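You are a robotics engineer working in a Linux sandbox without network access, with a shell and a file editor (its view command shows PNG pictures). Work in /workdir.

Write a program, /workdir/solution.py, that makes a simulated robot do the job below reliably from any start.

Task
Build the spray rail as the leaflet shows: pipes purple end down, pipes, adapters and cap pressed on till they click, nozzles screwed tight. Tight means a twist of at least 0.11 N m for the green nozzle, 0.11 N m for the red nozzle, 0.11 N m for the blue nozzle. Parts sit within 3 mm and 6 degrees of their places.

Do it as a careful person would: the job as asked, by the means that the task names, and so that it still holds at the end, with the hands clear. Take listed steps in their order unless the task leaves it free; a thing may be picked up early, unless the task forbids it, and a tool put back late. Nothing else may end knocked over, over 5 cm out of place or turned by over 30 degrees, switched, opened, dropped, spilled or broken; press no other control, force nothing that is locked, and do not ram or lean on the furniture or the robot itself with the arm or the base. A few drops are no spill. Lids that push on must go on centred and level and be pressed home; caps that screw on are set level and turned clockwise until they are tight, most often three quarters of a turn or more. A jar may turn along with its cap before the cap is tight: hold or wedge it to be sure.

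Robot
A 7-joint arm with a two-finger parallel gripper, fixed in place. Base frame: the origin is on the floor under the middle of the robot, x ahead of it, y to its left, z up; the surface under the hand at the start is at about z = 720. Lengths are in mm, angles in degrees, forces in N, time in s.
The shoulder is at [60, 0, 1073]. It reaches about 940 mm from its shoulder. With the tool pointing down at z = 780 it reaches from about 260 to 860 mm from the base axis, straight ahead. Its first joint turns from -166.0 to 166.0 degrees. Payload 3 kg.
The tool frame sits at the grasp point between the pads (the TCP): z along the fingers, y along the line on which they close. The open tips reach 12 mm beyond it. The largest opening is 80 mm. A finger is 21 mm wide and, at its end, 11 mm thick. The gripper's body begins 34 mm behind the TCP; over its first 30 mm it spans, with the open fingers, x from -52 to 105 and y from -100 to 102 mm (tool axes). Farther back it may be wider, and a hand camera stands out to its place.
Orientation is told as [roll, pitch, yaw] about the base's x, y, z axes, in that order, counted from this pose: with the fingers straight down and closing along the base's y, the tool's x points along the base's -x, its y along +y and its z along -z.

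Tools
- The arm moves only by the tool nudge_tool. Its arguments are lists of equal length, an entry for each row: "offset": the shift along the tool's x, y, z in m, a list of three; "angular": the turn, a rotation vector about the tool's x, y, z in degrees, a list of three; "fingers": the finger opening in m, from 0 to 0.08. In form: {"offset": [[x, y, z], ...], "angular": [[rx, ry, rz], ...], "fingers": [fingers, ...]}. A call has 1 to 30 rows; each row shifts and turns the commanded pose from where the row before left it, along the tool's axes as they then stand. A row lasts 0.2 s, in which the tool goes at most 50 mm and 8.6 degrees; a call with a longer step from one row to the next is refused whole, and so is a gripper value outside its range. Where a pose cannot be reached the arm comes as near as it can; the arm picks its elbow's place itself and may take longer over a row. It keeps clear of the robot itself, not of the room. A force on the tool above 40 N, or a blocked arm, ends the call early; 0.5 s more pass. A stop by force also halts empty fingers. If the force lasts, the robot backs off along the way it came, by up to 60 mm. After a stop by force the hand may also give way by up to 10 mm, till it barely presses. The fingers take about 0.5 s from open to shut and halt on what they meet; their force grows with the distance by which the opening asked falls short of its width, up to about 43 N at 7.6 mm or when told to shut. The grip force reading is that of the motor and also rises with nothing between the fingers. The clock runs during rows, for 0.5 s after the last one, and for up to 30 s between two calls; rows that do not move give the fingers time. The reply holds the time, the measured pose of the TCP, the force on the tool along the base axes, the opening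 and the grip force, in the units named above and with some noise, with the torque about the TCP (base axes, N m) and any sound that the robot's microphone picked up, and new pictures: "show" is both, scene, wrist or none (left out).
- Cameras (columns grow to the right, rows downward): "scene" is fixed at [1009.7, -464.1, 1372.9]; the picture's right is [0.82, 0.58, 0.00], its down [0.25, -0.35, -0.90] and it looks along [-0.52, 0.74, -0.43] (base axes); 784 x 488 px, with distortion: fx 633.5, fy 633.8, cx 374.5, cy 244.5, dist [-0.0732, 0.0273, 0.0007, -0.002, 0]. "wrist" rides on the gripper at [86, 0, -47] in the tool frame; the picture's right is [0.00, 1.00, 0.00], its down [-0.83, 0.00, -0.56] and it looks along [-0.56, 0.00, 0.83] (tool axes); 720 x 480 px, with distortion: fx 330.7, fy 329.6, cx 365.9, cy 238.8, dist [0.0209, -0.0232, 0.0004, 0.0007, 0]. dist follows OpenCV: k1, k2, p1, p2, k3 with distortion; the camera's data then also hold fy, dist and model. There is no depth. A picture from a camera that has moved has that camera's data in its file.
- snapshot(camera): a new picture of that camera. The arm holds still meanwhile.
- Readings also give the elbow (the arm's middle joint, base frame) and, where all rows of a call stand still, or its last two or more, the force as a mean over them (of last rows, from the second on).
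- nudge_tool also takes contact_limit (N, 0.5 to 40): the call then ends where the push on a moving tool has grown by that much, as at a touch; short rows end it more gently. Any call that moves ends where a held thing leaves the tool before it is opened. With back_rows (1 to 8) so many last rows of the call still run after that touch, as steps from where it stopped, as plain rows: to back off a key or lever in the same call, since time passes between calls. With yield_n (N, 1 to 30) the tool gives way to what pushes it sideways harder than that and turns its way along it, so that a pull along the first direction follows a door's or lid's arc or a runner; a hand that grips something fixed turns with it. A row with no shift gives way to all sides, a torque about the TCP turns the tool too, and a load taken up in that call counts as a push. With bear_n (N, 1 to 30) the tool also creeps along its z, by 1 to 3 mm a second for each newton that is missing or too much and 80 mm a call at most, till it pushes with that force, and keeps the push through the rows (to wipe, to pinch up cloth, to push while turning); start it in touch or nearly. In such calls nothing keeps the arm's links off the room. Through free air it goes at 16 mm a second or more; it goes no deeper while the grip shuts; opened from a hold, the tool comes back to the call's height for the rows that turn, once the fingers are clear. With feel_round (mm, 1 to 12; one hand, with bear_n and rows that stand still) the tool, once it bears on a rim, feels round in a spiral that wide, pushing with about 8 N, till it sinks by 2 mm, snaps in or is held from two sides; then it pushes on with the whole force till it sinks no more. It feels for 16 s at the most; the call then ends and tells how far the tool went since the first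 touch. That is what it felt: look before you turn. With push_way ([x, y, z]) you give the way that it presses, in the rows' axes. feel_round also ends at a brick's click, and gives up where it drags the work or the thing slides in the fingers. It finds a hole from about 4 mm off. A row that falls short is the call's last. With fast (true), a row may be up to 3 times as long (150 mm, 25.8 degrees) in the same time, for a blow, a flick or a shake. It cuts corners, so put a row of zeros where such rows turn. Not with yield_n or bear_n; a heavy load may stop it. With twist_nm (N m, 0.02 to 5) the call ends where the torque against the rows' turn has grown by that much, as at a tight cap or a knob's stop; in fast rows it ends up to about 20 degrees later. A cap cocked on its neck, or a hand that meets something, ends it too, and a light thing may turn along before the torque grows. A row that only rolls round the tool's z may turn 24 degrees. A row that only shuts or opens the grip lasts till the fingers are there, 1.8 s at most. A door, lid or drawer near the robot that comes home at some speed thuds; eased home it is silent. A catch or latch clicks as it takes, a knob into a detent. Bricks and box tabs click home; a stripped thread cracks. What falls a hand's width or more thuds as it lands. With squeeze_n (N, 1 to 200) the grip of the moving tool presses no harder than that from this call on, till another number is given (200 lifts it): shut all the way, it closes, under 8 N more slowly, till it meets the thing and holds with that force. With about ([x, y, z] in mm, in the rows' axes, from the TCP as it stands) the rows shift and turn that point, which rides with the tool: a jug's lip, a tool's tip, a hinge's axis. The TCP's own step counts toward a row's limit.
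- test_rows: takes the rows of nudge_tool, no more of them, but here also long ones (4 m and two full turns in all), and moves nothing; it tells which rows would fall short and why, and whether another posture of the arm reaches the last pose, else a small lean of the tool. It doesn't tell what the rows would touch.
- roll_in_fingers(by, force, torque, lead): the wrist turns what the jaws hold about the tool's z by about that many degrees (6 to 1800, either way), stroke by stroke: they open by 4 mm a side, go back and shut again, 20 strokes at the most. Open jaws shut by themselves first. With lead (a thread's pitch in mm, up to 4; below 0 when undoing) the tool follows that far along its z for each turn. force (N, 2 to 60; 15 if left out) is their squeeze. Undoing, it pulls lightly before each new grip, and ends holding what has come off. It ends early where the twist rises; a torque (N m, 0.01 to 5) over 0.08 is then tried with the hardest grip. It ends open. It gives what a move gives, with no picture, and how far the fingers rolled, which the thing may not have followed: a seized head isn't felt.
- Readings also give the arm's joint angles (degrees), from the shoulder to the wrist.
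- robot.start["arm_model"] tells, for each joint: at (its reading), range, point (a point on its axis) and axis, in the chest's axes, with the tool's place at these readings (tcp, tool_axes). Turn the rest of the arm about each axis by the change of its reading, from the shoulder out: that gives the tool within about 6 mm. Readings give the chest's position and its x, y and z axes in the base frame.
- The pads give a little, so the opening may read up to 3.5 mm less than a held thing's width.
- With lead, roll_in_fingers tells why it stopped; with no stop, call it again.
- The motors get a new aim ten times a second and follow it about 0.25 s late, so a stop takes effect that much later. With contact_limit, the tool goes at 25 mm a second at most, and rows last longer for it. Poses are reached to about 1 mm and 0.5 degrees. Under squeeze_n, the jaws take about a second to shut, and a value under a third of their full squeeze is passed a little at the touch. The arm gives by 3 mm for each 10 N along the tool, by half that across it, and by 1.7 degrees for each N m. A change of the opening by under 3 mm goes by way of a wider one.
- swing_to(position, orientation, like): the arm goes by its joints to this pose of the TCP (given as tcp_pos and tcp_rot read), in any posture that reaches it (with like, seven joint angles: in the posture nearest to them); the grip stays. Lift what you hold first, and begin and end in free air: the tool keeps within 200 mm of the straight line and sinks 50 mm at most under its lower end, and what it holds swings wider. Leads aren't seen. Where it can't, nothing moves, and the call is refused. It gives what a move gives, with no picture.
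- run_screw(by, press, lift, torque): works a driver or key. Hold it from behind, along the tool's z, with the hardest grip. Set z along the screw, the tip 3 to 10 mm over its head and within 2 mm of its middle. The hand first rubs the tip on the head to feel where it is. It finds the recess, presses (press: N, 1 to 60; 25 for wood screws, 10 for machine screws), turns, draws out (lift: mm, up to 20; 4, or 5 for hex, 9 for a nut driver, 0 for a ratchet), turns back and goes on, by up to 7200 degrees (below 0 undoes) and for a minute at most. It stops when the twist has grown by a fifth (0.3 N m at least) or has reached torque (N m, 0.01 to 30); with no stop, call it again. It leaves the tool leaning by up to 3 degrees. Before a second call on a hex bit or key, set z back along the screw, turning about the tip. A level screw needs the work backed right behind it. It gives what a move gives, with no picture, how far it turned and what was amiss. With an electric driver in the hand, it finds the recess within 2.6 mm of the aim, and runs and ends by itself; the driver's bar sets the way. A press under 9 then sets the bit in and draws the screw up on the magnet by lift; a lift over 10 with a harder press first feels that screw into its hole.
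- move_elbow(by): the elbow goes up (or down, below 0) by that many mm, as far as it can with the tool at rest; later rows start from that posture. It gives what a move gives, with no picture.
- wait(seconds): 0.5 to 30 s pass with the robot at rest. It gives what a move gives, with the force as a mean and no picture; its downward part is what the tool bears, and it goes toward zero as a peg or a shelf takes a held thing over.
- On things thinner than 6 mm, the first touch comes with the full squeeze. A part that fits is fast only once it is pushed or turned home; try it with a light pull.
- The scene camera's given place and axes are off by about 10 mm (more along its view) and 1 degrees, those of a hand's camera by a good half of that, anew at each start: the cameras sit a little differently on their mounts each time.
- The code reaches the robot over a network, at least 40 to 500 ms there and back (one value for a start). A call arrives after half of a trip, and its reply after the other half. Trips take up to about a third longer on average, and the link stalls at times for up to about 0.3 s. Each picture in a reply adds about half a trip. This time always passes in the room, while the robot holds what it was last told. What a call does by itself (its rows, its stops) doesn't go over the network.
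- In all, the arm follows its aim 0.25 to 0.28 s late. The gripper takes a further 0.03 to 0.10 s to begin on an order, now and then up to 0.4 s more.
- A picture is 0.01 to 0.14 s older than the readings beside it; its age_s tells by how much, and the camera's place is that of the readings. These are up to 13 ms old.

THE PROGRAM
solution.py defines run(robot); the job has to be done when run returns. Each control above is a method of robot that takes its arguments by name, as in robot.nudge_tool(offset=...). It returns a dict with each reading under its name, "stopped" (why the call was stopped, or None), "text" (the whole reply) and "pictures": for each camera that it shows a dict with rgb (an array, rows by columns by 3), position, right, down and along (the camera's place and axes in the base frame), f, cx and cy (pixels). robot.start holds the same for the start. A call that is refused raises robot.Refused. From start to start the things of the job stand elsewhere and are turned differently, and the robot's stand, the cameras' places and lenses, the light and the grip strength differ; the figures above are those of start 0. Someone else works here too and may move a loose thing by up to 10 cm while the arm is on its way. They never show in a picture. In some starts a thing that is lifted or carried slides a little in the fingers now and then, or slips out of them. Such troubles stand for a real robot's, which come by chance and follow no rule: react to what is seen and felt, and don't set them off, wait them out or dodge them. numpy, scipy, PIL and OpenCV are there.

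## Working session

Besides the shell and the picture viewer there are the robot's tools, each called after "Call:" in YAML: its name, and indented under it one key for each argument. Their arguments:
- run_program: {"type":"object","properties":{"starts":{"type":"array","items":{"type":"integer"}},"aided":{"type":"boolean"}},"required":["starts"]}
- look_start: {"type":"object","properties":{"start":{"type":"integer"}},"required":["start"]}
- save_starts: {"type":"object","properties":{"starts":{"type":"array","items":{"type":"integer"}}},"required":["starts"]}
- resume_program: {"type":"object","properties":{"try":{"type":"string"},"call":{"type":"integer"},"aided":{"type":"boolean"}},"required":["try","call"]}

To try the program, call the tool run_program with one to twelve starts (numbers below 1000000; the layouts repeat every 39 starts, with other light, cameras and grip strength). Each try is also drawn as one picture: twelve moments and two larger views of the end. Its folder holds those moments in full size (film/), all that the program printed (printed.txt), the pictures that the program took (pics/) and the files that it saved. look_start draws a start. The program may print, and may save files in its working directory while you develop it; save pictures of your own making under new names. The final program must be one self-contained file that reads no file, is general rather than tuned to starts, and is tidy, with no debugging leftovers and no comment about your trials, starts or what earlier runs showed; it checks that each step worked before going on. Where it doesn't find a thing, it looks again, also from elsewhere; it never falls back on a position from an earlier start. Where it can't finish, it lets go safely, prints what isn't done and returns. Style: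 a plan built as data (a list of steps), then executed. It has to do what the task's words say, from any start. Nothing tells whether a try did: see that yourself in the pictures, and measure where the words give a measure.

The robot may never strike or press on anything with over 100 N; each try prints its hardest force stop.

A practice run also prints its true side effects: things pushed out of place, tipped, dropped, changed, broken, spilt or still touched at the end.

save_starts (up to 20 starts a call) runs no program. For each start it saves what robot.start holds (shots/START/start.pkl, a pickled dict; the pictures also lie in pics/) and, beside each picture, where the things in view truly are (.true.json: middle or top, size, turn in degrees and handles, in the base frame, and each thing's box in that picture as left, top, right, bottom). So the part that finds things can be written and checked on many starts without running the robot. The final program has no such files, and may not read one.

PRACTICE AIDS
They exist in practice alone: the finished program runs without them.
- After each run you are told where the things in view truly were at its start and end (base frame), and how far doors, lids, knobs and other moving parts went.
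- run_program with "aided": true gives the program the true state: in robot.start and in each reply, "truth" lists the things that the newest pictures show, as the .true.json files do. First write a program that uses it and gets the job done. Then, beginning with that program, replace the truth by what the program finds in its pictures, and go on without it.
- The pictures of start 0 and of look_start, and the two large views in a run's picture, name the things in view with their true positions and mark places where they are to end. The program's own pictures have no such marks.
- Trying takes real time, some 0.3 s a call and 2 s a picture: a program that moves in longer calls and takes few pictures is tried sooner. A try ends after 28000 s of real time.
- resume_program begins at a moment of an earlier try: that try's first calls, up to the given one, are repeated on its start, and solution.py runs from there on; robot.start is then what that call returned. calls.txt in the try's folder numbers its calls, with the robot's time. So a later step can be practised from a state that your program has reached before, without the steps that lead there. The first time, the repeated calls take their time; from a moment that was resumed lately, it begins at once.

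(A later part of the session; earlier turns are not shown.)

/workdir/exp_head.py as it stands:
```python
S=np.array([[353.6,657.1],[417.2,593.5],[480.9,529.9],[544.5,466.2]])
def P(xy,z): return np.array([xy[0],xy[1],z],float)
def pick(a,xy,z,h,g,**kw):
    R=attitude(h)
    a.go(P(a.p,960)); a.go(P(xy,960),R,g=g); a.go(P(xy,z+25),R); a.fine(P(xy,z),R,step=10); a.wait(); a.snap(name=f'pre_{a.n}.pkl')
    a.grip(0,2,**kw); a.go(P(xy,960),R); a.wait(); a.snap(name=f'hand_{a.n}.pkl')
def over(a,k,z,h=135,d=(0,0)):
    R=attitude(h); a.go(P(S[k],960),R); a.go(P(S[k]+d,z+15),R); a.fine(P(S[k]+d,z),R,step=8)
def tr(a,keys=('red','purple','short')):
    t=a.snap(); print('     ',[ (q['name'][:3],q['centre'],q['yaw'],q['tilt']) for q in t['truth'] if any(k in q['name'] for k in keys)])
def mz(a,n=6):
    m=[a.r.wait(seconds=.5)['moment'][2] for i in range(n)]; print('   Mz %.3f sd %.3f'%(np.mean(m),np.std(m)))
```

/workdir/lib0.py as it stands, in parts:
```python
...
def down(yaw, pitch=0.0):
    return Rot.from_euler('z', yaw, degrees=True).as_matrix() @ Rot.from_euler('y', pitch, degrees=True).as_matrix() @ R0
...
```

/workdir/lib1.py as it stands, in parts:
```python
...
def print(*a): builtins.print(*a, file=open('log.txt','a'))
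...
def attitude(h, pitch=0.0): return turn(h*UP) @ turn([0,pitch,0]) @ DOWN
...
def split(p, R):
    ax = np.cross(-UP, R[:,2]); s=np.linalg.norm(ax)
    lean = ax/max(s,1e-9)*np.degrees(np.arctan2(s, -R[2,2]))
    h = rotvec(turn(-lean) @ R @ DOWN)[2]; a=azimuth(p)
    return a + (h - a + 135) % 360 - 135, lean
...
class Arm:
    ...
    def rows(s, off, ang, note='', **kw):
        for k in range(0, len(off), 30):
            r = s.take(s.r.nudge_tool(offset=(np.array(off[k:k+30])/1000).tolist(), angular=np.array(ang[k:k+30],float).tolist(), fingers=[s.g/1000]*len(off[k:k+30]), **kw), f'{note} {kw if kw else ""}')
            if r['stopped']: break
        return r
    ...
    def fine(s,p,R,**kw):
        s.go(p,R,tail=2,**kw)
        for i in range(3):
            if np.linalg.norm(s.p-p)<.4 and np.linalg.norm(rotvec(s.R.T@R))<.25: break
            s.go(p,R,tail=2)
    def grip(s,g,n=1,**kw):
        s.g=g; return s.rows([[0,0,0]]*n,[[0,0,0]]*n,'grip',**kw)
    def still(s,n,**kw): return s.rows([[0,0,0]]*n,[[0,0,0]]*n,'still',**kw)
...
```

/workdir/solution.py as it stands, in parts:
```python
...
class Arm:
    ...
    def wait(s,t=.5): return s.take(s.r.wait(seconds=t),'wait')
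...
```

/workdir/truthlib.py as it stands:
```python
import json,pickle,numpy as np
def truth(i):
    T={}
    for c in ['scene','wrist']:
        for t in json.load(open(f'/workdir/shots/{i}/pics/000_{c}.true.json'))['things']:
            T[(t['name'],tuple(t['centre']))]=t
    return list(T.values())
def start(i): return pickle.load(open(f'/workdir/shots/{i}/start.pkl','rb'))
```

```bash
cd /workdir; grep -v ^snap runs/011_start0/log.txt | cut -c1-220
```

```text
t130.6 start [417.0, 594.6, 851.0] [-0.1, -0.1, 134.9] F [-5.5, -10.7, 30.9] M [-0.17, 0.11, -0.01] gap 32.4 43.2 ['mean force: [-5.42, -10.45, 29.48]']
t133.0 still {'bear_n': 2} [416.8, 594.4, 851.1] [0.1, -0.1, 135.0] F [1.9, 2.0, 2.5] M [0.12, -0.14, 0.0] gap 32.4 42.5 ['mean force: [0.57, 0.17, 4.82]']
      [('sho', [417.0, 594.0, 816.0], 144.0, 0), ('pur', [417.0, 594.0, 856.0], 104.0, 0), ('red', [444.0, 292.0, 731.0], 46.0, 0)]
t134.8 turn  [416.9, 594.4, 851.1] [0.0, -0.1, 131.5] F [0.2, -0.4, 4.2] M [-0.01, 0.01, 0.15] gap 32.4 43.3 
   Mz 0.102 sd 0.019
      [('sho', [417.0, 594.0, 816.0], 144.0, 0), ('pur', [417.0, 594.0, 856.0], 101.0, 0), ('red', [444.0, 292.0, 731.0], 46.0, 0)]
t144.0 turn  [416.9, 594.5, 851.1] [0.1, -0.1, 127.2] F [0.8, -1.6, 3.9] M [-0.01, -0.01, 0.16] gap 32.4 42.9 
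   Mz 0.105 sd 0.017
      [('sho', [417.0, 594.0, 816.0], 144.0, 0), ('pur', [417.0, 594.0, 856.0], 97.0, 0), ('red', [444.0, 292.0, 731.0], 46.0, 0)]
t153.2 turn  [416.9, 594.5, 851.1] [0.0, -0.1, 123.2] F [-0.4, -0.3, 4.7] M [0.04, 0.0, 0.12] gap 32.4 42.7 
   Mz 0.130 sd 0.023
      [('sho', [417.0, 594.0, 816.0], 144.0, 0), ('pur', [417.0, 594.0, 856.0], 93.0, 0), ('red', [444.0, 292.0, 731.0], 46.0, 0)]
t162.4 turn  [416.9, 594.4, 851.1] [0.2, -0.1, 119.3] F [3.9, 3.0, 2.1] M [0.05, -0.09, 0.16] gap 32.4 42.5 
   Mz 0.108 sd 0.034
      [('sho', [417.0, 594.0, 816.0], 144.0, 0), ('pur', [417.0, 594.0, 856.0], 89.0, 0), ('red', [444.0, 292.0, 731.0], 46.0, 0)]
t172.0 back  [416.8, 594.4, 851.1] [0.0, 0.1, 126.6] F [-0.2, -0.1, 2.4] M [-0.03, 0.02, -0.17] gap 32.4 42.7 
t173.8 pull  [416.9, 594.5, 851.1] [0.1, 0.1, 126.7] F [0.3, 0.7, -1.2] M [-0.01, 0.01, -0.13] gap 32.4 42.7 ['mean force: [0.74, 0.34, 0.39]']
t175.6 pull  [416.9, 594.4, 851.1] [0.1, 0.1, 127.0] F [0.2, 0.5, -3.0] M [0.01, 0.01, -0.08] gap 32.4 42.6 ['mean force: [0.14, 0.26, -2.3]']
t177.3 pull  [416.8, 594.3, 851.1] [0.0, 0.0, 127.1] F [2.7, 3.9, -7.4] M [0.04, -0.03, -0.04] gap 32.4 42.5 ['mean force: [2.68, 3.88, -7.77]']
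t179.1 pull  [416.8, 594.1, 851.8] [0.1, 0.0, 127.2] F [3.5, 5.6, -10.2] M [0.05, -0.01, -0.02] gap 32.4 42.5 ['mean force: [3.99, 4.98, -9.92]']
t180.9 pull  [416.7, 594.3, 853.2] [0.1, 0.0, 127.2] F [1.0, 4.8, -9.3] M [0.04, 0.01, -0.01] gap 32.4 43.1 ['mean force: [1.35, 4.55, -10.22]']
      [('sho', [417.0, 594.0, 816.0], 144.0, 0), ('pur', [417.0, 594.0, 858.0], 97.0, 0), ('red', [444.0, 292.0, 731.0], 46.0, 0)]
t184.5 still {'bear_n': 20} [416.9, 594.5, 851.2] [-0.2, 0.0, 127.2] F [-4.1, -4.9, 19.1] M [-0.11, 0.15, -0.02] gap 32.4 42.1 ['mean force: [-3.1, -3.5, 15.67]']
t186.5 grip  [416.9, 594.5, 851.2] [-0.1, 0.0, 127.2] F [-0.1, -1.2, 0.1] M [-0.01, 0.02, 0.01] gap 55.7 0.1 ['mean force: [-0.45, -0.17, 0.08]']
      [('sho', [417.0, 594.0, 816.0], 144.0, 0), ('pur', [417.0, 594.0, 856.0], 97.0, 0), ('red', [444.0, 292.0, 731.0], 46.0, 0)]
```

```bash
cd /workdir; cat lib1.py exp_head.py > solution.py; cat >> solution.py <<'EOF'
def run(robot):
    a = Arm(robot); a.g=40
    a.fine(P(S[1]+[0,.3],881),attitude(0))
    a.grip(0,1)
    for f,n in ((5,4),(15,5),(28,8)):
        a.still(6,bear_n=f)
        for k in range(n):
            a.rows([[0,0,0]]*3,[[0,0,2]]*3,'turn',bear_n=f); mz(a,3); tr(a)
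    a.still(8,bear_n=3); a.grip(40); tr(a)
    a.grip(0,1); a.still(5,bear_n=15)
    for k in range(8):
        a.rows([[0,0,0]]*2,[[0,0,-2]]*2,'back',bear_n=15); tr(a)
    a.still(8,bear_n=3);a.grip(40)
EOF
```

```text
(no output)
```

Call:
resume_program:
  try: "009_start0"
  call: 147
  aided: true

```text
start 0: the program ran to its end; ended at 430 s after 116 calls; force stops 0; side effects: none; picture: runs/012_start0/film.png
truly, at the start (base frame, mm): yellow screen middle [656.0, 458.0, 733.0], turned -30.0 degrees; yellow screen middle [364.0, 451.0, 733.0], turned 51.0 degrees; yellow screen middle [741.0, 476.0, 733.0], turned -130.0 degrees; long riser middle [339.0, 847.0, 792.0], turned -50.0 degrees; short riser middle [97.0, 757.0, 757.0], turned 99.0 degrees; medium riser middle [426.0, 673.0, 770.0], turned -76.0 degrees; stub pipe middle [328.0, 366.0, 746.0], turned -171.0 degrees; black adapter middle [515.0, 609.0, 741.0], turned -25.0 degrees; purple adapter middle [415.0, 420.0, 741.0], turned 105.0 degrees; grey adapter middle [307.0, 537.0, 741.0], turned 112.0 degrees; green nozzle middle [656.0, 259.0, 731.0], turned 88.0 degrees; red nozzle middle [444.0, 292.0, 731.0], turned 46.0 degrees; blue nozzle middle [358.0, 566.0, 731.0], turned 107.0 degrees; flush cap middle [479.0, 389.0, 733.0], turned -48.0 degrees; screen board middle [594.0, 318.0, 729.0], turned -45.0 degrees
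truly, at the end (base frame, mm): yellow screen middle [656.0, 458.0, 733.0], turned -30.0 degrees; yellow screen middle [741.0, 476.0, 733.0], turned -130.0 degrees; long riser middle [339.0, 847.0, 792.0], turned -50.0 degrees; short riser middle [417.0, 594.0, 816.0], turned 144.0 degrees; medium riser middle [426.0, 673.0, 770.0], turned -76.0 degrees; stub pipe middle [544.0, 467.0, 804.0], turned -171.0 degrees; black adapter middle [515.0, 609.0, 741.0], turned -25.0 degrees; purple adapter middle [417.0, 594.0, 857.0], turned 68.0 degrees; grey adapter middle [307.0, 537.0, 741.0], turned 112.0 degrees; green nozzle middle [656.0, 259.0, 731.0], turned 88.0 degrees; red nozzle middle [416.0, 594.0, 879.0], turned 125.0 degrees; blue nozzle middle [358.0, 566.0, 731.0], turned 107.0 degrees; flush cap middle [479.0, 389.0, 733.0], turned -48.0 degrees; spray rail leaflet middle [615.0, 742.0, 853.0], turned -40.0 degrees; peg board middle [266.0, 785.0, 733.0], turned -50.0 degrees; screen board middle [594.0, 318.0, 729.0], turned -45.0 degrees
```

```bash
cd /workdir; python3 - <<'EOF'
import re
o=''
for l in open('runs/012_start0/log.txt'):
    if l.startswith('t'):
        m=re.search(r'^\S+ (\w+) .*?(\[[-\d., ]+\]) \[[^\]]*?([-\d.]+)\] F (\[.*?\]) M \[.*?([-\d.]+)\] gap \S+ \S+ ?(.*)',l)
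        if m and m[1]!='go': o+='\n%s yaw %s F %s Mz %s %s'%(m[1],m[3],m[4],m[5],m[6] if 'heard' in m[6] else '')
    elif 'Mz' in l: o+=' '+l.split()[1]
    elif 'sho' in l:
        t=eval(l); o+=' | pipe %d ad %d noz %d rel %d z %d'%(t[0][2],t[1][2],t[2][2],(t[2][2]-t[1][2])%360,t[2][1][2])
print(o)
EOF
```

```text
start yaw -0.5 F [0.3, 0.2, 0.2] Mz -0.01 
grip yaw 0.0 F [0.5, 0.7, -0.3] Mz 0.0 
still yaw 0.0 F [-0.4, -1.2, 5.2] Mz 0.04 
turn yaw -5.8 F [-0.3, -1.9, 5.2] Mz 0.02  0.037 | pipe 144 ad 104 noz 175 rel 71 z 878
turn yaw -11.8 F [-1.6, -0.9, 4.9] Mz 0.06  0.037 | pipe 144 ad 104 noz 169 rel 65 z 878
turn yaw -17.7 F [-0.4, -1.7, 5.4] Mz 0.07  0.047 | pipe 144 ad 101 noz 163 rel 62 z 878
turn yaw -23.6 F [-1.4, -1.2, 6.7] Mz 0.11  0.047 | pipe 144 ad 96 noz 157 rel 61 z 878
still yaw -23.9 F [-3.5, -5.2, 16.3] Mz 0.04 
turn yaw -29.5 F [-0.9, -2.4, 14.5] Mz 0.15  0.060 | pipe 144 ad 95 noz 151 rel 56 z 878
turn yaw -35.6 F [-1.6, -3.3, 15.7] Mz 0.17  0.057 | pipe 144 ad 90 noz 145 rel 55 z 878
turn yaw -41.7 F [-1.2, -2.0, 14.4] Mz 0.12  0.067 | pipe 144 ad 85 noz 139 rel 54 z 878
turn yaw -47.7 F [-0.7, -3.8, 14.8] Mz 0.14  0.080 | pipe 144 ad 79 noz 133 rel 54 z 878
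turn yaw -53.4 F [-1.8, -1.4, 15.2] Mz 0.14  0.077 | pipe 144 ad 74 noz 127 rel 53 z 878
still yaw -53.6 F [-4.4, -7.1, 27.0] Mz 0.02 
turn yaw -59.7 F [-5.5, -6.5, 27.9] Mz 0.18  0.070 | pipe 144 ad 73 noz 124 rel 51 z 878
turn yaw -65.6 F [-4.4, -6.2, 25.8] Mz 0.18  0.097 | pipe 144 ad 70 noz 120 rel 50 z 878
turn yaw -71.7 F [-3.8, -5.3, 27.7] Mz 0.15  0.090 | pipe 144 ad 65 noz 114 rel 49 z 878
turn yaw -77.6 F [-4.9, -6.3, 28.6] Mz 0.15  0.073 | pipe 144 ad 61 noz 109 rel 48 z 878
turn yaw -83.5 F [-3.4, -3.1, 28.5] Mz 0.24  0.077 | pipe 144 ad 56 noz 103 rel 47 z 878
turn yaw -89.5 F [-1.7, -2.6, 27.2] Mz 0.17  0.053 | pipe 144 ad 51 noz 97 rel 46 z 878
turn yaw -94.3 F [0.8, -0.6, 28.6] Mz 0.13  0.043 | pipe 144 ad 47 noz 93 rel 46 z 878
turn yaw -94.5 F [-0.5, 0.4, 27.6] Mz 0.03  0.013 | pipe 144 ad 47 noz 93 rel 46 z 878
still yaw -94.6 F [5.0, 4.5, 1.9] Mz 0.01 
grip yaw -94.6 F [0.0, -0.1, -1.0] Mz -0.06  | pipe 144 ad 47 noz 93 rel 46 z 878
grip yaw -94.6 F [-1.5, -0.2, 0.1] Mz 0.01 
still yaw -94.6 F [-0.5, -0.1, 0.1] Mz -0.02 
back yaw -90.7 F [-2.3, -4.3, 18.1] Mz -0.11  | pipe 145 ad 50 noz 97 rel 47 z 878
back yaw -86.9 F [-0.9, 0.0, 15.6] Mz -0.16  | pipe 145 ad 54 noz 101 rel 47 z 878
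back yaw -83.0 F [-2.8, -2.4, 15.8] Mz -0.1  | pipe 145 ad 57 noz 105 rel 48 z 878
back yaw -79.0 F [-2.4, -2.4, 15.2] Mz -0.14  | pipe 145 ad 60 noz 109 rel 49 z 878
back yaw -74.7 F [-3.2, -2.4, 14.9] Mz -0.1  | pipe 145 ad 63 noz 113 rel 50 z 878
back yaw -71.0 F [-2.5, -2.8, 14.5] Mz -0.13  | pipe 145 ad 66 noz 117 rel 51 z 878
back yaw -66.8 F [-2.0, -3.2, 15.0] Mz -0.14  | pipe 145 ad 68 noz 121 rel 53 z 878
back yaw -62.6 F [-2.7, -3.3, 15.8] Mz -0.09  | pipe 145 ad 68 noz 125 rel 57 z 878
still yaw -62.4 F [0.4, -0.5, 2.4] Mz -0.02 
grip yaw -62.4 F [-0.2, -0.7, -0.4] Mz 0.0 
```

```bash
cd /workdir
mkdir -p src; cat > src/a_base.py <<'EOF'
"""Builds the spray rail: pipes, adapters, screens, nozzles and cap, in the order of the leaflet.

Lengths are in mm, angles in degrees, forces in N. Every part is a solid of revolution; its pose is
the middle of its lower end (its foot) and the direction of its axis.
"""
from dataclasses import dataclass, field, replace

import cv2
import numpy as np
from scipy.optimize import least_squares
from scipy.spatial.transform import Rotation

UP = np.array([0.0, 0.0, 1.0])
TOOL_DOWN = np.diag([-1.0, 1.0, -1.0])
SHOULDER = np.array([60.0, 0.0, 1073.0])
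TABLE_Z = 720.0


class Trouble(Exception):
    """A step did not work out; the text says what was seen or felt."""


# ---------------------------------------------------------------- geometry

def unit(v):
    return v / np.maximum(np.linalg.norm(v, axis=-1, keepdims=True), 1e-9)


def turn(vector):
    return Rotation.from_rotvec(vector, degrees=True).as_matrix()


def turn_vector(matrix):
    return Rotation.from_matrix(matrix).as_rotvec(degrees=True)


def level(angle):
    """The horizontal unit vector at this angle from the base's x."""
    return np.array([np.cos(np.radians(angle)), np.sin(np.radians(angle)), 0.0])


def bearing(v):
    return np.degrees(np.arctan2(v[1], v[0]))


def angle_between(a, b):
    return np.degrees(np.arctan2(np.linalg.norm(np.cross(a, b)), a @ b))


def shortest_turn(a, b):
    """The rotation vector that takes direction a to direction b."""
    return unit(np.cross(a, b)) * angle_between(a, b)


def at_height(point, z):
    return np.array([point[0], point[1], z], float)


def attitude(heading, pitch=0.0):
    """Tool axes: the hand's camera looks towards the heading; a positive pitch lifts the camera."""
    return turn(heading * UP) @ turn([0.0, pitch, 0.0]) @ TOOL_DOWN


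def heading_and_lean(position, axes):
    """Splits tool axes into a heading, unwrapped to suit the last joint, and a lean from the vertical."""
    lean = shortest_turn(-UP, axes[:, 2])
    heading = turn_vector(turn(-lean) @ axes @ TOOL_DOWN)[2]
    outward = bearing(position - SHOULDER)
    return outward + (heading - outward + 135) % 360 - 135, lean


def reach_margin(position, axes):
    """How far (mm, or degrees for the last joint) a pose is inside what the arm can do."""
    flange = position - 207 * axes[:, 2] - SHOULDER
    along = flange @ axes[:, 2]
    across = np.linalg.norm(flange - along * axes[:, 2])
    stretch = np.hypot(along, across - 88)
    heading = heading_and_lean(position, axes)[0] - bearing(position - SHOULDER)
    inner = min(np.linalg.norm(flange[:2]), np.linalg.norm((position - SHOULDER)[:2])) - 240
    return min(705 - stretch, inner, heading + 105, 195 - heading)


EOF
cat > src/b_view.py <<'EOF'
# ---------------------------------------------------------------- pictures

CAMERA_MOUNT = np.array([85.8, 0.0, -47.5])
CAMERA_SLANT = 34.2


class View:
    """A picture with its camera. tool is the hand's pose and gap its opening, for a wrist picture."""

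    def __init__(self, picture, tool=None, gap=80.0):
        self.rgb = picture["rgb"]
        self.position = np.array(picture["position"], float)
        left, _, right = np.linalg.svd(np.array([picture["right"], picture["down"], picture["along"]]).T)
        self.axes = left @ right
        self.lens = np.array([[picture["f"], 0, picture["cx"]],
                              [0, picture.get("fy", picture["f"]), picture["cy"]], [0, 0, 1.0]])
        self.distortion = np.array(picture.get("dist", np.zeros(5)), float)
        self.tool, self.gap = tool, gap
        self.logs = np.log(cv2.GaussianBlur(self.rgb.astype(np.float32), (0, 0), 0.7) + 10)
        self.usable = np.ones(self.rgb.shape[:2], np.uint8)
        if tool is not None:
            self.mask_fingers(14)

    def correct(self, mount_error):
        """Moves the camera by the error of its mount: a shift and a turn in its own axes."""
        self.position = self.position + self.axes @ mount_error[:3]
        self.axes = self.axes @ turn(mount_error[3:])
        self.mask_fingers(4)
        return self

    def mask_fingers(self, margin):
        self.usable[:] = 1
        position, axes = self.tool
        for side in (-1, 1):
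            for block in FINGER_BLOCKS:
                corners = block_corners(block) + [0, self.gap / 2, 0]
                outline = self.project(position + (corners * [1, side, 1]) @ axes.T, limit=False)
                cv2.fillConvexPoly(self.usable, cv2.convexHull(outline.round().astype(np.int32)), 0)
        self.usable = cv2.erode(self.usable, np.ones((2 * margin + 1,) * 2, np.uint8))

    def project(self, points, limit=True):
        """Pixels of base-frame points; with limit, those far outside the lens's field get a far-off pixel."""
        local = (np.asarray(points, float) - self.position) @ self.axes
        depth = np.maximum(local[..., 2], 1e-3)
        x, y = local[..., 0] / depth, local[..., 1] / depth
        r2 = np.minimum(x * x + y * y, 2.2)
        k1, k2, p1, p2, k3 = self.distortion
        gain = 1 + r2 * (k1 + r2 * (k2 + r2 * k3))
        u = x * gain + 2 * p1 * x * y + p2 * (r2 + 2 * x * x)
        v = y * gain + p1 * (r2 + 2 * y * y) + 2 * p2 * x * y
        pixels = np.stack([u, v], -1) * np.diag(self.lens)[:2] + self.lens[:2, 2]
        if limit:
            pixels[r2 >= 2.2] = -1000
        return pixels

    def rays(self, pixels):
        """Sight lines in the camera's axes, at depth 1."""
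        flat = cv2.undistortPoints(np.asarray(pixels, float).reshape(-1, 1, 2), self.lens, self.distortion)
        return np.c_[flat.reshape(-1, 2), np.ones(len(flat))]

    def on_level(self, pixels, z):
        rays = self.rays(pixels) @ self.axes.T
        return self.position + rays * (z - self.position[2]) / np.minimum(rays[:, 2:], -1e-3)

    def sample(self, image, pixels):
        grid = pixels.astype(np.float32).reshape(-1, pixels.shape[-2], 2)
        values = cv2.remap(image, grid, None, cv2.INTER_LINEAR, borderMode=cv2.BORDER_REPLICATE)
        return values.reshape(pixels.shape[:-1] + image.shape[2:])

    def shows(self, pixels):
        rows, columns = self.usable.shape
        x, y = pixels[..., 0].round().astype(int), pixels[..., 1].round().astype(int)
        inside = (x > 1) & (x < columns - 2) & (y > 1) & (y < rows - 2)
        return inside & (self.usable[y.clip(0, rows - 1), x.clip(0, columns - 1)] > 0)


def camera_pose(position, heading, tilt):
    """The tool pose that puts the hand's camera at a position, looking tilt degrees up from straight down."""
    axes = attitude(heading, CAMERA_SLANT - tilt)
    return position - axes @ CAMERA_MOUNT, axes


# A block is (x from, x to, y from, y to, z from, z to) in tool axes; a finger's y counts from its pad.
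FINGER_BLOCKS = [(-10.5, 10.5, 0, 12, -9, 12), (-10.5, 10.5, 8, 19, -17, -7), (-10.5, 10.5, 12, 27, -36, -16)]


def block_corners(block):
    return np.array([[x, y, z] for x in block[0:2] for y in block[2:4] for z in block[4:6]], float)


EOF
cat > src/c_rail.py <<'EOF'
# ---------------------------------------------------------------- finding the rail

SOCKET_OFFSETS = (-135.0, -45.0, 45.0, 135.0)
SOCKET_RIM_Z, SOCKET_FLOOR_Z, RAIL_BOARD_Z = 797.0, 778.0, 738.0


@dataclass
class Frame:
    """A place and a direction on the table. For the rail, u runs from the inlet and v away from its label."""
    middle: np.ndarray
    angle: float

    def point(self, u, v, z=TABLE_Z):
        u, v, z = (np.asarray(c, float)[..., None] for c in (u, v, z))
        return at_height(self.middle, 0) + u * level(self.angle) + v * level(self.angle + 90) + z * UP

    def local(self, points):
        offset = np.asarray(points) - self.middle
        return offset @ level(self.angle), offset @ level(self.angle + 90)

    def grid(self, u_range, v_range, step, z):
        return self.point(*np.meshgrid(np.arange(*u_range, step), np.arange(*v_range, step)), z)


def woodiness(logs):
    """1 for the colour of wood or brass, 0 for grey."""
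    red, green, blue = np.moveaxis(logs, -1, 0)
    return np.clip((red - blue - 0.2) / 0.2, 0, 1) * np.clip((green - blue - 0.05) / 0.1, 0, 1)


def rail_evidence(view, plane, extent, step):
    """Maps of how much each place looks like a socket's mouth and like the rail's board."""
    pixels = view.project(plane.grid(extent, extent, step, SOCKET_RIM_Z))
    light = view.sample(view.logs, pixels).mean(-1)
    radius = np.hypot(*np.mgrid[-7:8, -7:8]) * step
    rim, hole = np.exp(-((radius - 15.2) / 2) ** 2), 1.0 * (radius < 10)
    mouth = cv2.filter2D(light, -1, rim / rim.sum() - hole / hole.sum()).clip(-0.2, 0.6) / 0.6
    mouth[~view.shows(pixels)] = 0
    pixels = view.project(plane.grid(extent, extent, step, RAIL_BOARD_Z))
    logs = view.sample(view.logs, pixels)
    wood = woodiness(logs - np.median(view.logs, (0, 1)) + np.median(view.logs)) * view.shows(pixels)
    return cv2.dilate(mouth, np.ones((2, 2))), cv2.blur(wood.astype(np.float32), (3, 3))


def find_rail(view):
    """The best place for four mouths in a row over a wooden board, and a score from 0 to 1."""
    step, extent = 3.0, (-1000, 1000)
    plane = Frame(np.zeros(3), 0.0)
    mouth, wood = rail_evidence(view, plane, extent, step)
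    rows, columns = np.nonzero(mouth > 0.3)
    first = plane.point(extent[0] + step * columns, extent[0] + step * rows)

    def values(image, points):
        cells = ((points[..., :2] - extent[0]) / step).round().astype(int).clip(0, len(image) - 1)
        return image[cells[..., 1], cells[..., 0]]

    best = (0.0, None)
    for angle in np.arange(-180, 180, 1.0):
        row = Frame(np.zeros(3), angle)
        middles = first - row.point(SOCKET_OFFSETS[1], 0, 0)
        distance = middles @ level(angle + 90)
        middles = middles[(distance > 300) & (np.linalg.norm(middles[:, :2], axis=1) < 950), None]
        if len(middles):
            mouths = values(mouth, middles + row.point(SOCKET_OFFSETS, 0, 0))
            strips = [values(wood, middles + row.point(np.arange(-180, 181, 30), v, 0)).mean(1) for v in (-34, 34)]
            scores = 0.3 * mouths.mean(1) + 0.3 * mouths.min(1) + 0.4 * np.maximum(*strips)
            if scores.max() > best[0]:
                best = (scores.max(), Frame(middles[scores.argmax(), 0], angle))
    return best


EOF
cat > t_rail.py <<'EOF'
exec(''.join(open(f'src/{n}.py').read() for n in ('a_base','b_view','c_rail')))
from truthlib import *
import time
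for i in range(29):
    d=start(i); v=View(d['pictures']['scene']); t=time.time()
    s,f=find_rail(v)
    T=truth(i); lr=[q for q in T if q['name']=='long riser']
    P=np.array([q['centre'] for q in T if 'board' not in q['name'] and 'tape' not in q['name'] and 'leaf' not in q['name']])
    u,w=f.local(P)
    print(i,round(s,2),f.middle[:2].round(),f.angle,'u',u.min().round(),u.max().round(),'v',w.min().round(),w.max().round(),[(q['name'][:4],np.round(f.local(q['centre'])).tolist(),q['yaw']-f.angle) for q in T if 'board' in q['name'] or 'leaf' in q['name']])
print([q['size'] for i in range(29) for q in truth(i) if 'peg' in q['name']][0], time.time()-t)
EOF
python3 t_rail.py | sed 's/np.float64//g'
```

```text
0 0.93 [463. 568.] -44.0 u -395.0 353.0 v -239.0 127.0 [('scre', [267.0, -89.0], (-1.0))]
1 0.72 [408. 585.] -46.0 u -369.0 397.0 v -309.0 147.0 [('scre', [322.0, -101.0], (1.0))]
2 0.64 [ 672. -115.] -92.0 u -492.0 49.0 v -204.0 146.0 [('scre', [181.0, -21.0], (2.0))]
3 0.76 [427. 556.] -44.0 u -302.0 254.0 v -234.0 116.0 [('peg ', [-296.0, 20.0], (3.0))]
4 0.88 [365. 493.] -43.0 u -292.0 382.0 v -231.0 126.0 [('peg ', [-211.0, 31.0], (4.0))]
5 0.93 [526. 568.] -44.0 u -429.0 243.0 v -244.0 102.0 [('scre', [273.0, -83.0], (-1.0))]
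6 0.88 [319. 559.] -44.0 u -296.0 195.0 v -264.0 102.0 [('scre', [263.0, -81.0], (-1.0)), ('spra', [-3.0, 230.0], (1.0))]
7 0.55 [572. 499.] -43.0 u -435.0 206.0 v -288.0 31.0 []
8 0.91 [364. 568.] -44.0 u -374.0 368.0 v -274.0 93.0 []
9 0.86 [380. 544.] -43.0 u -419.0 378.0 v -222.0 122.0 [('peg ', [-271.0, -62.0], (-6.0))]
10 0.71 [556. 549.] -45.0 u -323.0 340.0 v -262.0 83.0 []
11 0.92 [454. 487.] -44.0 u -417.0 310.0 v -258.0 115.0 [('peg ', [-268.0, -123.0], (10.0))]
12 0.56 [492. 495.] -46.0 u -301.0 350.0 v -282.0 100.0 [('scre', [298.0, -98.0], (1.0))]
13 0.71 [355. 456.] -45.0 u -359.0 274.0 v -185.0 121.0 []
14 0.91 [436. 507.] -45.0 u -372.0 188.0 v -253.0 59.0 [('peg ', [-361.0, -52.0], (7.0))]
15 0.9 [492. 543.] -46.0 u -402.0 368.0 v -175.0 92.0 [('peg ', [-214.0, -100.0], (11.0))]
16 0.9 [379. 480.] -45.0 u -364.0 174.0 v -228.0 134.0 [('peg ', [-264.0, -69.0], (-9.0))]
17 0.75 [427. 495.] -45.0 u -318.0 332.0 v -190.0 71.0 [('peg ', [-331.0, -67.0], (-8.0))]
18 0.69 [366. 543.] -46.0 u -322.0 409.0 v -257.0 77.0 [('scre', [244.0, -190.0], (16.0))]
19 0.82 [ 535. -405.] -134.0 u -350.0 226.0 v -266.0 108.0 []
20 0.91 [304. 543.] -45.0 u -376.0 379.0 v -243.0 93.0 []
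21 0.91 [442. 405.] -45.0 u -295.0 275.0 v -231.0 163.0 [('spra', [-3.0, 281.0], (-5.0)), ('peg ', [-285.0, -110.0], (0.0))]
22 0.84 [453. 561.] -46.0 u -286.0 238.0 v -257.0 112.0 [('peg ', [-309.0, -66.0], (-14.0))]
23 0.73 [523. 546.] -45.0 u -373.0 379.0 v -206.0 28.0 []
24 0.62 [480. 464.] -47.0 u -370.0 259.0 v -284.0 76.0 [('scre', [288.0, -112.0], (2.0))]
25 0.84 [687. 218.] -89.0 u -318.0 229.0 v -280.0 88.0 [('scre', [311.0, -97.0], (-1.0))]
26 0.53 [481. 427.] -39.0 u -450.0 302.0 v -181.0 129.0 [('peg ', [-317.0, 34.0], (-9.0))]
27 0.55 [518. 493.] -49.0 u -418.0 255.0 v -286.0 -56.0 [('peg ', [-312.0, -152.0], (4.0))]
28 0.79 [433. 526.] -44.0 u -242.0 343.0 v -253.0 73.0 [('scre', [272.0, -193.0], (21.0))]
[48.0, 240.0, 26.0] 0.9125235080718994
```

```bash
cd /workdir; cat > src/g_arm.py <<'EOF'
# ---------------------------------------------------------------- the arm

TRAVEL_Z = 990.0


class Arm:
    """Moves the tool to poses in the base frame and keeps the newest readings."""

    def __init__(self, robot):
        self.robot = robot
        self.opening = 80.0
        self.mount_error = None
        self.sounds = []
        self.read(robot.start)

    def read(self, reply):
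        self.position = np.array(reply["tcp_pos"], float)
        self.axes = Rotation.from_euler("xyz", reply["tcp_rot"], degrees=True).as_matrix() @ TOOL_DOWN
        self.force = np.array(reply["wrist_force"], float)
        self.twist = reply["moment"][2]
        self.gap = reply["finger_gap"]
        self.text = reply["text"]
        self.sounds += [line for line in self.text.splitlines() if line.startswith("heard")]
        return reply

    def heard(self, word):
        return any(word in sound for sound in self.sounds)

    def run_rows(self, rows, **options):
        """Rows are (shift, turn) in tool axes. Tells whether they ran to their end."""
        for first in range(0, len(rows), 30):
            shifts, turns = np.array(rows[first:first + 30], float).transpose(1, 0, 2)
            reply = self.read(self.robot.nudge_tool(offset=(shifts / 1000).tolist(), angular=turns.tolist(),
                                                    fingers=[self.opening / 1000] * len(shifts), **options))
            if reply["stopped"] or "out of reach" in self.text:
                return False
        return True

    def hold_still(self, rows, **options):
        return self.run_rows([np.zeros((2, 3))] * rows, **options)

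    def set_fingers(self, opening, **options):
        self.opening = float(np.clip(opening, 0, 80))
        return self.hold_still(2, **options)

    def path_to(self, position, axes, step):
        """Rows to a pose: round the shoulder rather than past it, easing in and out of long moves."""
        def polar(point, tool_axes):
            heading, lean = heading_and_lean(point, tool_axes)
            return np.r_[bearing(point - SHOULDER), np.linalg.norm((point - SHOULDER)[:2]), point[2], heading, lean]

        start, end = polar(self.position, self.axes), polar(position, axes)
        change = end - start
        length = np.linalg.norm([np.radians(change[0]) * max(start[1], end[1]), change[1], change[2]])
        count = int(np.ceil(max(length / step, np.hypot(change[3], 1.5 * np.linalg.norm(change[4:])) / 7.5, 1)))
        speeds = np.ones(count) if count < 3 or step < 10 else np.r_[0.5, np.ones(count - 1), 0.5]
        rows, here, here_axes = [], self.position, self.axes
        for share in np.cumsum(speeds) / speeds.sum():
            around, out, z, heading, *lean = start + share * change
            there, there_axes = at_height(SHOULDER + out * level(around), z), turn(lean) @ attitude(heading)
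            rows.append((here_axes.T @ (there - here), turn_vector(here_axes.T @ there_axes)))
            here, here_axes = there, there_axes
        return rows

    def move(self, position, axes=None, step=40.0, rest=0, **options):
        axes = self.axes if axes is None else axes
        return self.run_rows(self.path_to(position, axes, step) + [np.zeros((2, 3))] * rest, **options)

    def travel(self, position, axes, height=TRAVEL_Z, rest=0):
        """Up, across at a height that clears the work, and down to a pose."""
        legs = [(at_height(self.position, height), self.axes)] if self.position[2] < height - 5 else []
        if position[2] < height - 5:
            legs.append((at_height(position, height), axes))
        for leg in legs:
            if not self.move(*leg):
                raise Trouble("the arm was stopped on its way")
        if not self.move(position, axes, rest=rest):
            raise Trouble("the arm was stopped on its way")

    def look(self):
        self.read(self.robot.wait(seconds=0.5))
        view = View(self.robot.snapshot(camera="wrist")["pictures"]["wrist"], (self.position, self.axes), self.gap)
        return view if self.mount_error is None else view.correct(self.mount_error)

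    def look_from(self, camera, heading, tilt):
        """A wrist picture from as near to the given viewpoint as the arm reaches."""
        outward = bearing(camera - SHOULDER)
        heading = outward + np.clip((heading - outward + 135) % 360 - 135, -90, 180)
        ring = at_height(SHOULDER + 500 * level(outward), camera[2])
        for share in np.linspace(0, 1, 21):
            position, axes = camera_pose(camera + share * (ring - camera), heading, tilt)
            if reach_margin(position, axes) > 0:
                break
        self.travel(position, axes)
        return self.look()


EOF
cat > dev.py <<'EOF'

import builtins, pickle
def log(*a): builtins.print(*a, file=open('log.txt','a'))
_read = Arm.read
NCALL=[0]
def _rd(self, r):
    _read(self, r)
    extra = [l[:110] for l in r['text'].split('\n') if not l.startswith(('t:','tcp_','wrist_f','moment','finger_','joint','elbow','chest','mean'))]
    import sys
    f=sys._getframe(1); names=[]
    while f and len(names)<4:
        if f.f_code.co_name not in ('run_rows','_rd'): names.append(f.f_code.co_name)
        f=f.f_back
    log('t%.1f' % r['t'], '<'.join(names[:3]), r['tcp_pos'], r['tcp_rot'], 'F', r['wrist_force'], 'Mz', r['moment'][2], 'gap', r['finger_gap'], 'j7', r['joint angles'][6], extra if extra else '')
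    return r
Arm.read = _rd
class Spy:
    def __init__(s, robot): s.r=robot; s.n=0; s.last=robot.start; s.truth=robot.start.get('truth')
    def __getattr__(s, k):
        v=getattr(s.r,k)
        if k in ('nudge_tool','wait'):
            def f(**kw):
                s.last=v(**kw); return s.last
            return f
        return v
    def snapshot(s, camera):
        r=s.r.snapshot(camera=camera); s.n+=1; s.truth=r.get('truth')
        p=dict(r['pictures'][camera]); p['rgb']=cv2.imencode('.png',p['rgb'])[1]
        pickle.dump(dict(pic=p,truth=r.get('truth'),**{k:s.last[k] for k in ('tcp_pos','tcp_rot','finger_gap','t')}),open(f'v{s.n:03d}.pkl','wb')); log('   snap',s.n)
        return r
EOF
cat src/a_base.py src/b_view.py src/c_rail.py src/g_arm.py dev.py > solution.py; cat >> solution.py <<'EOF'
SURVEY = [(-230, -290, 330, 0, 20), (-270, -30, 350, -70, 15), (-20, -120, 340, -50, 0), (0, -340, 300, 0, 45), (230, -290, 330, 10, 20),
          (280, -50, 350, 80, 15), (150, 80, 350, 160, 15), (-150, 80, 350, 160, 15), (-60, -120, 350, 90, 30), (0, -130, 240, 0, 30)]
def run(robot):
    robot=Spy(robot); arm=Arm(robot)
    s,rail=find_rail(View(robot.start['pictures']['scene']))
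    v=arm.look_from(rail.point(0,-150,TABLE_Z+350),rail.angle+90,15)
    s,rail=find_rail(v); log(s,rail)
    for u,w,h,hd,tl in SURVEY:
        arm.look_from(rail.point(u,w,TABLE_Z+h),rail.angle+90+hd,tl)
EOF
```

```text
(no output)
```

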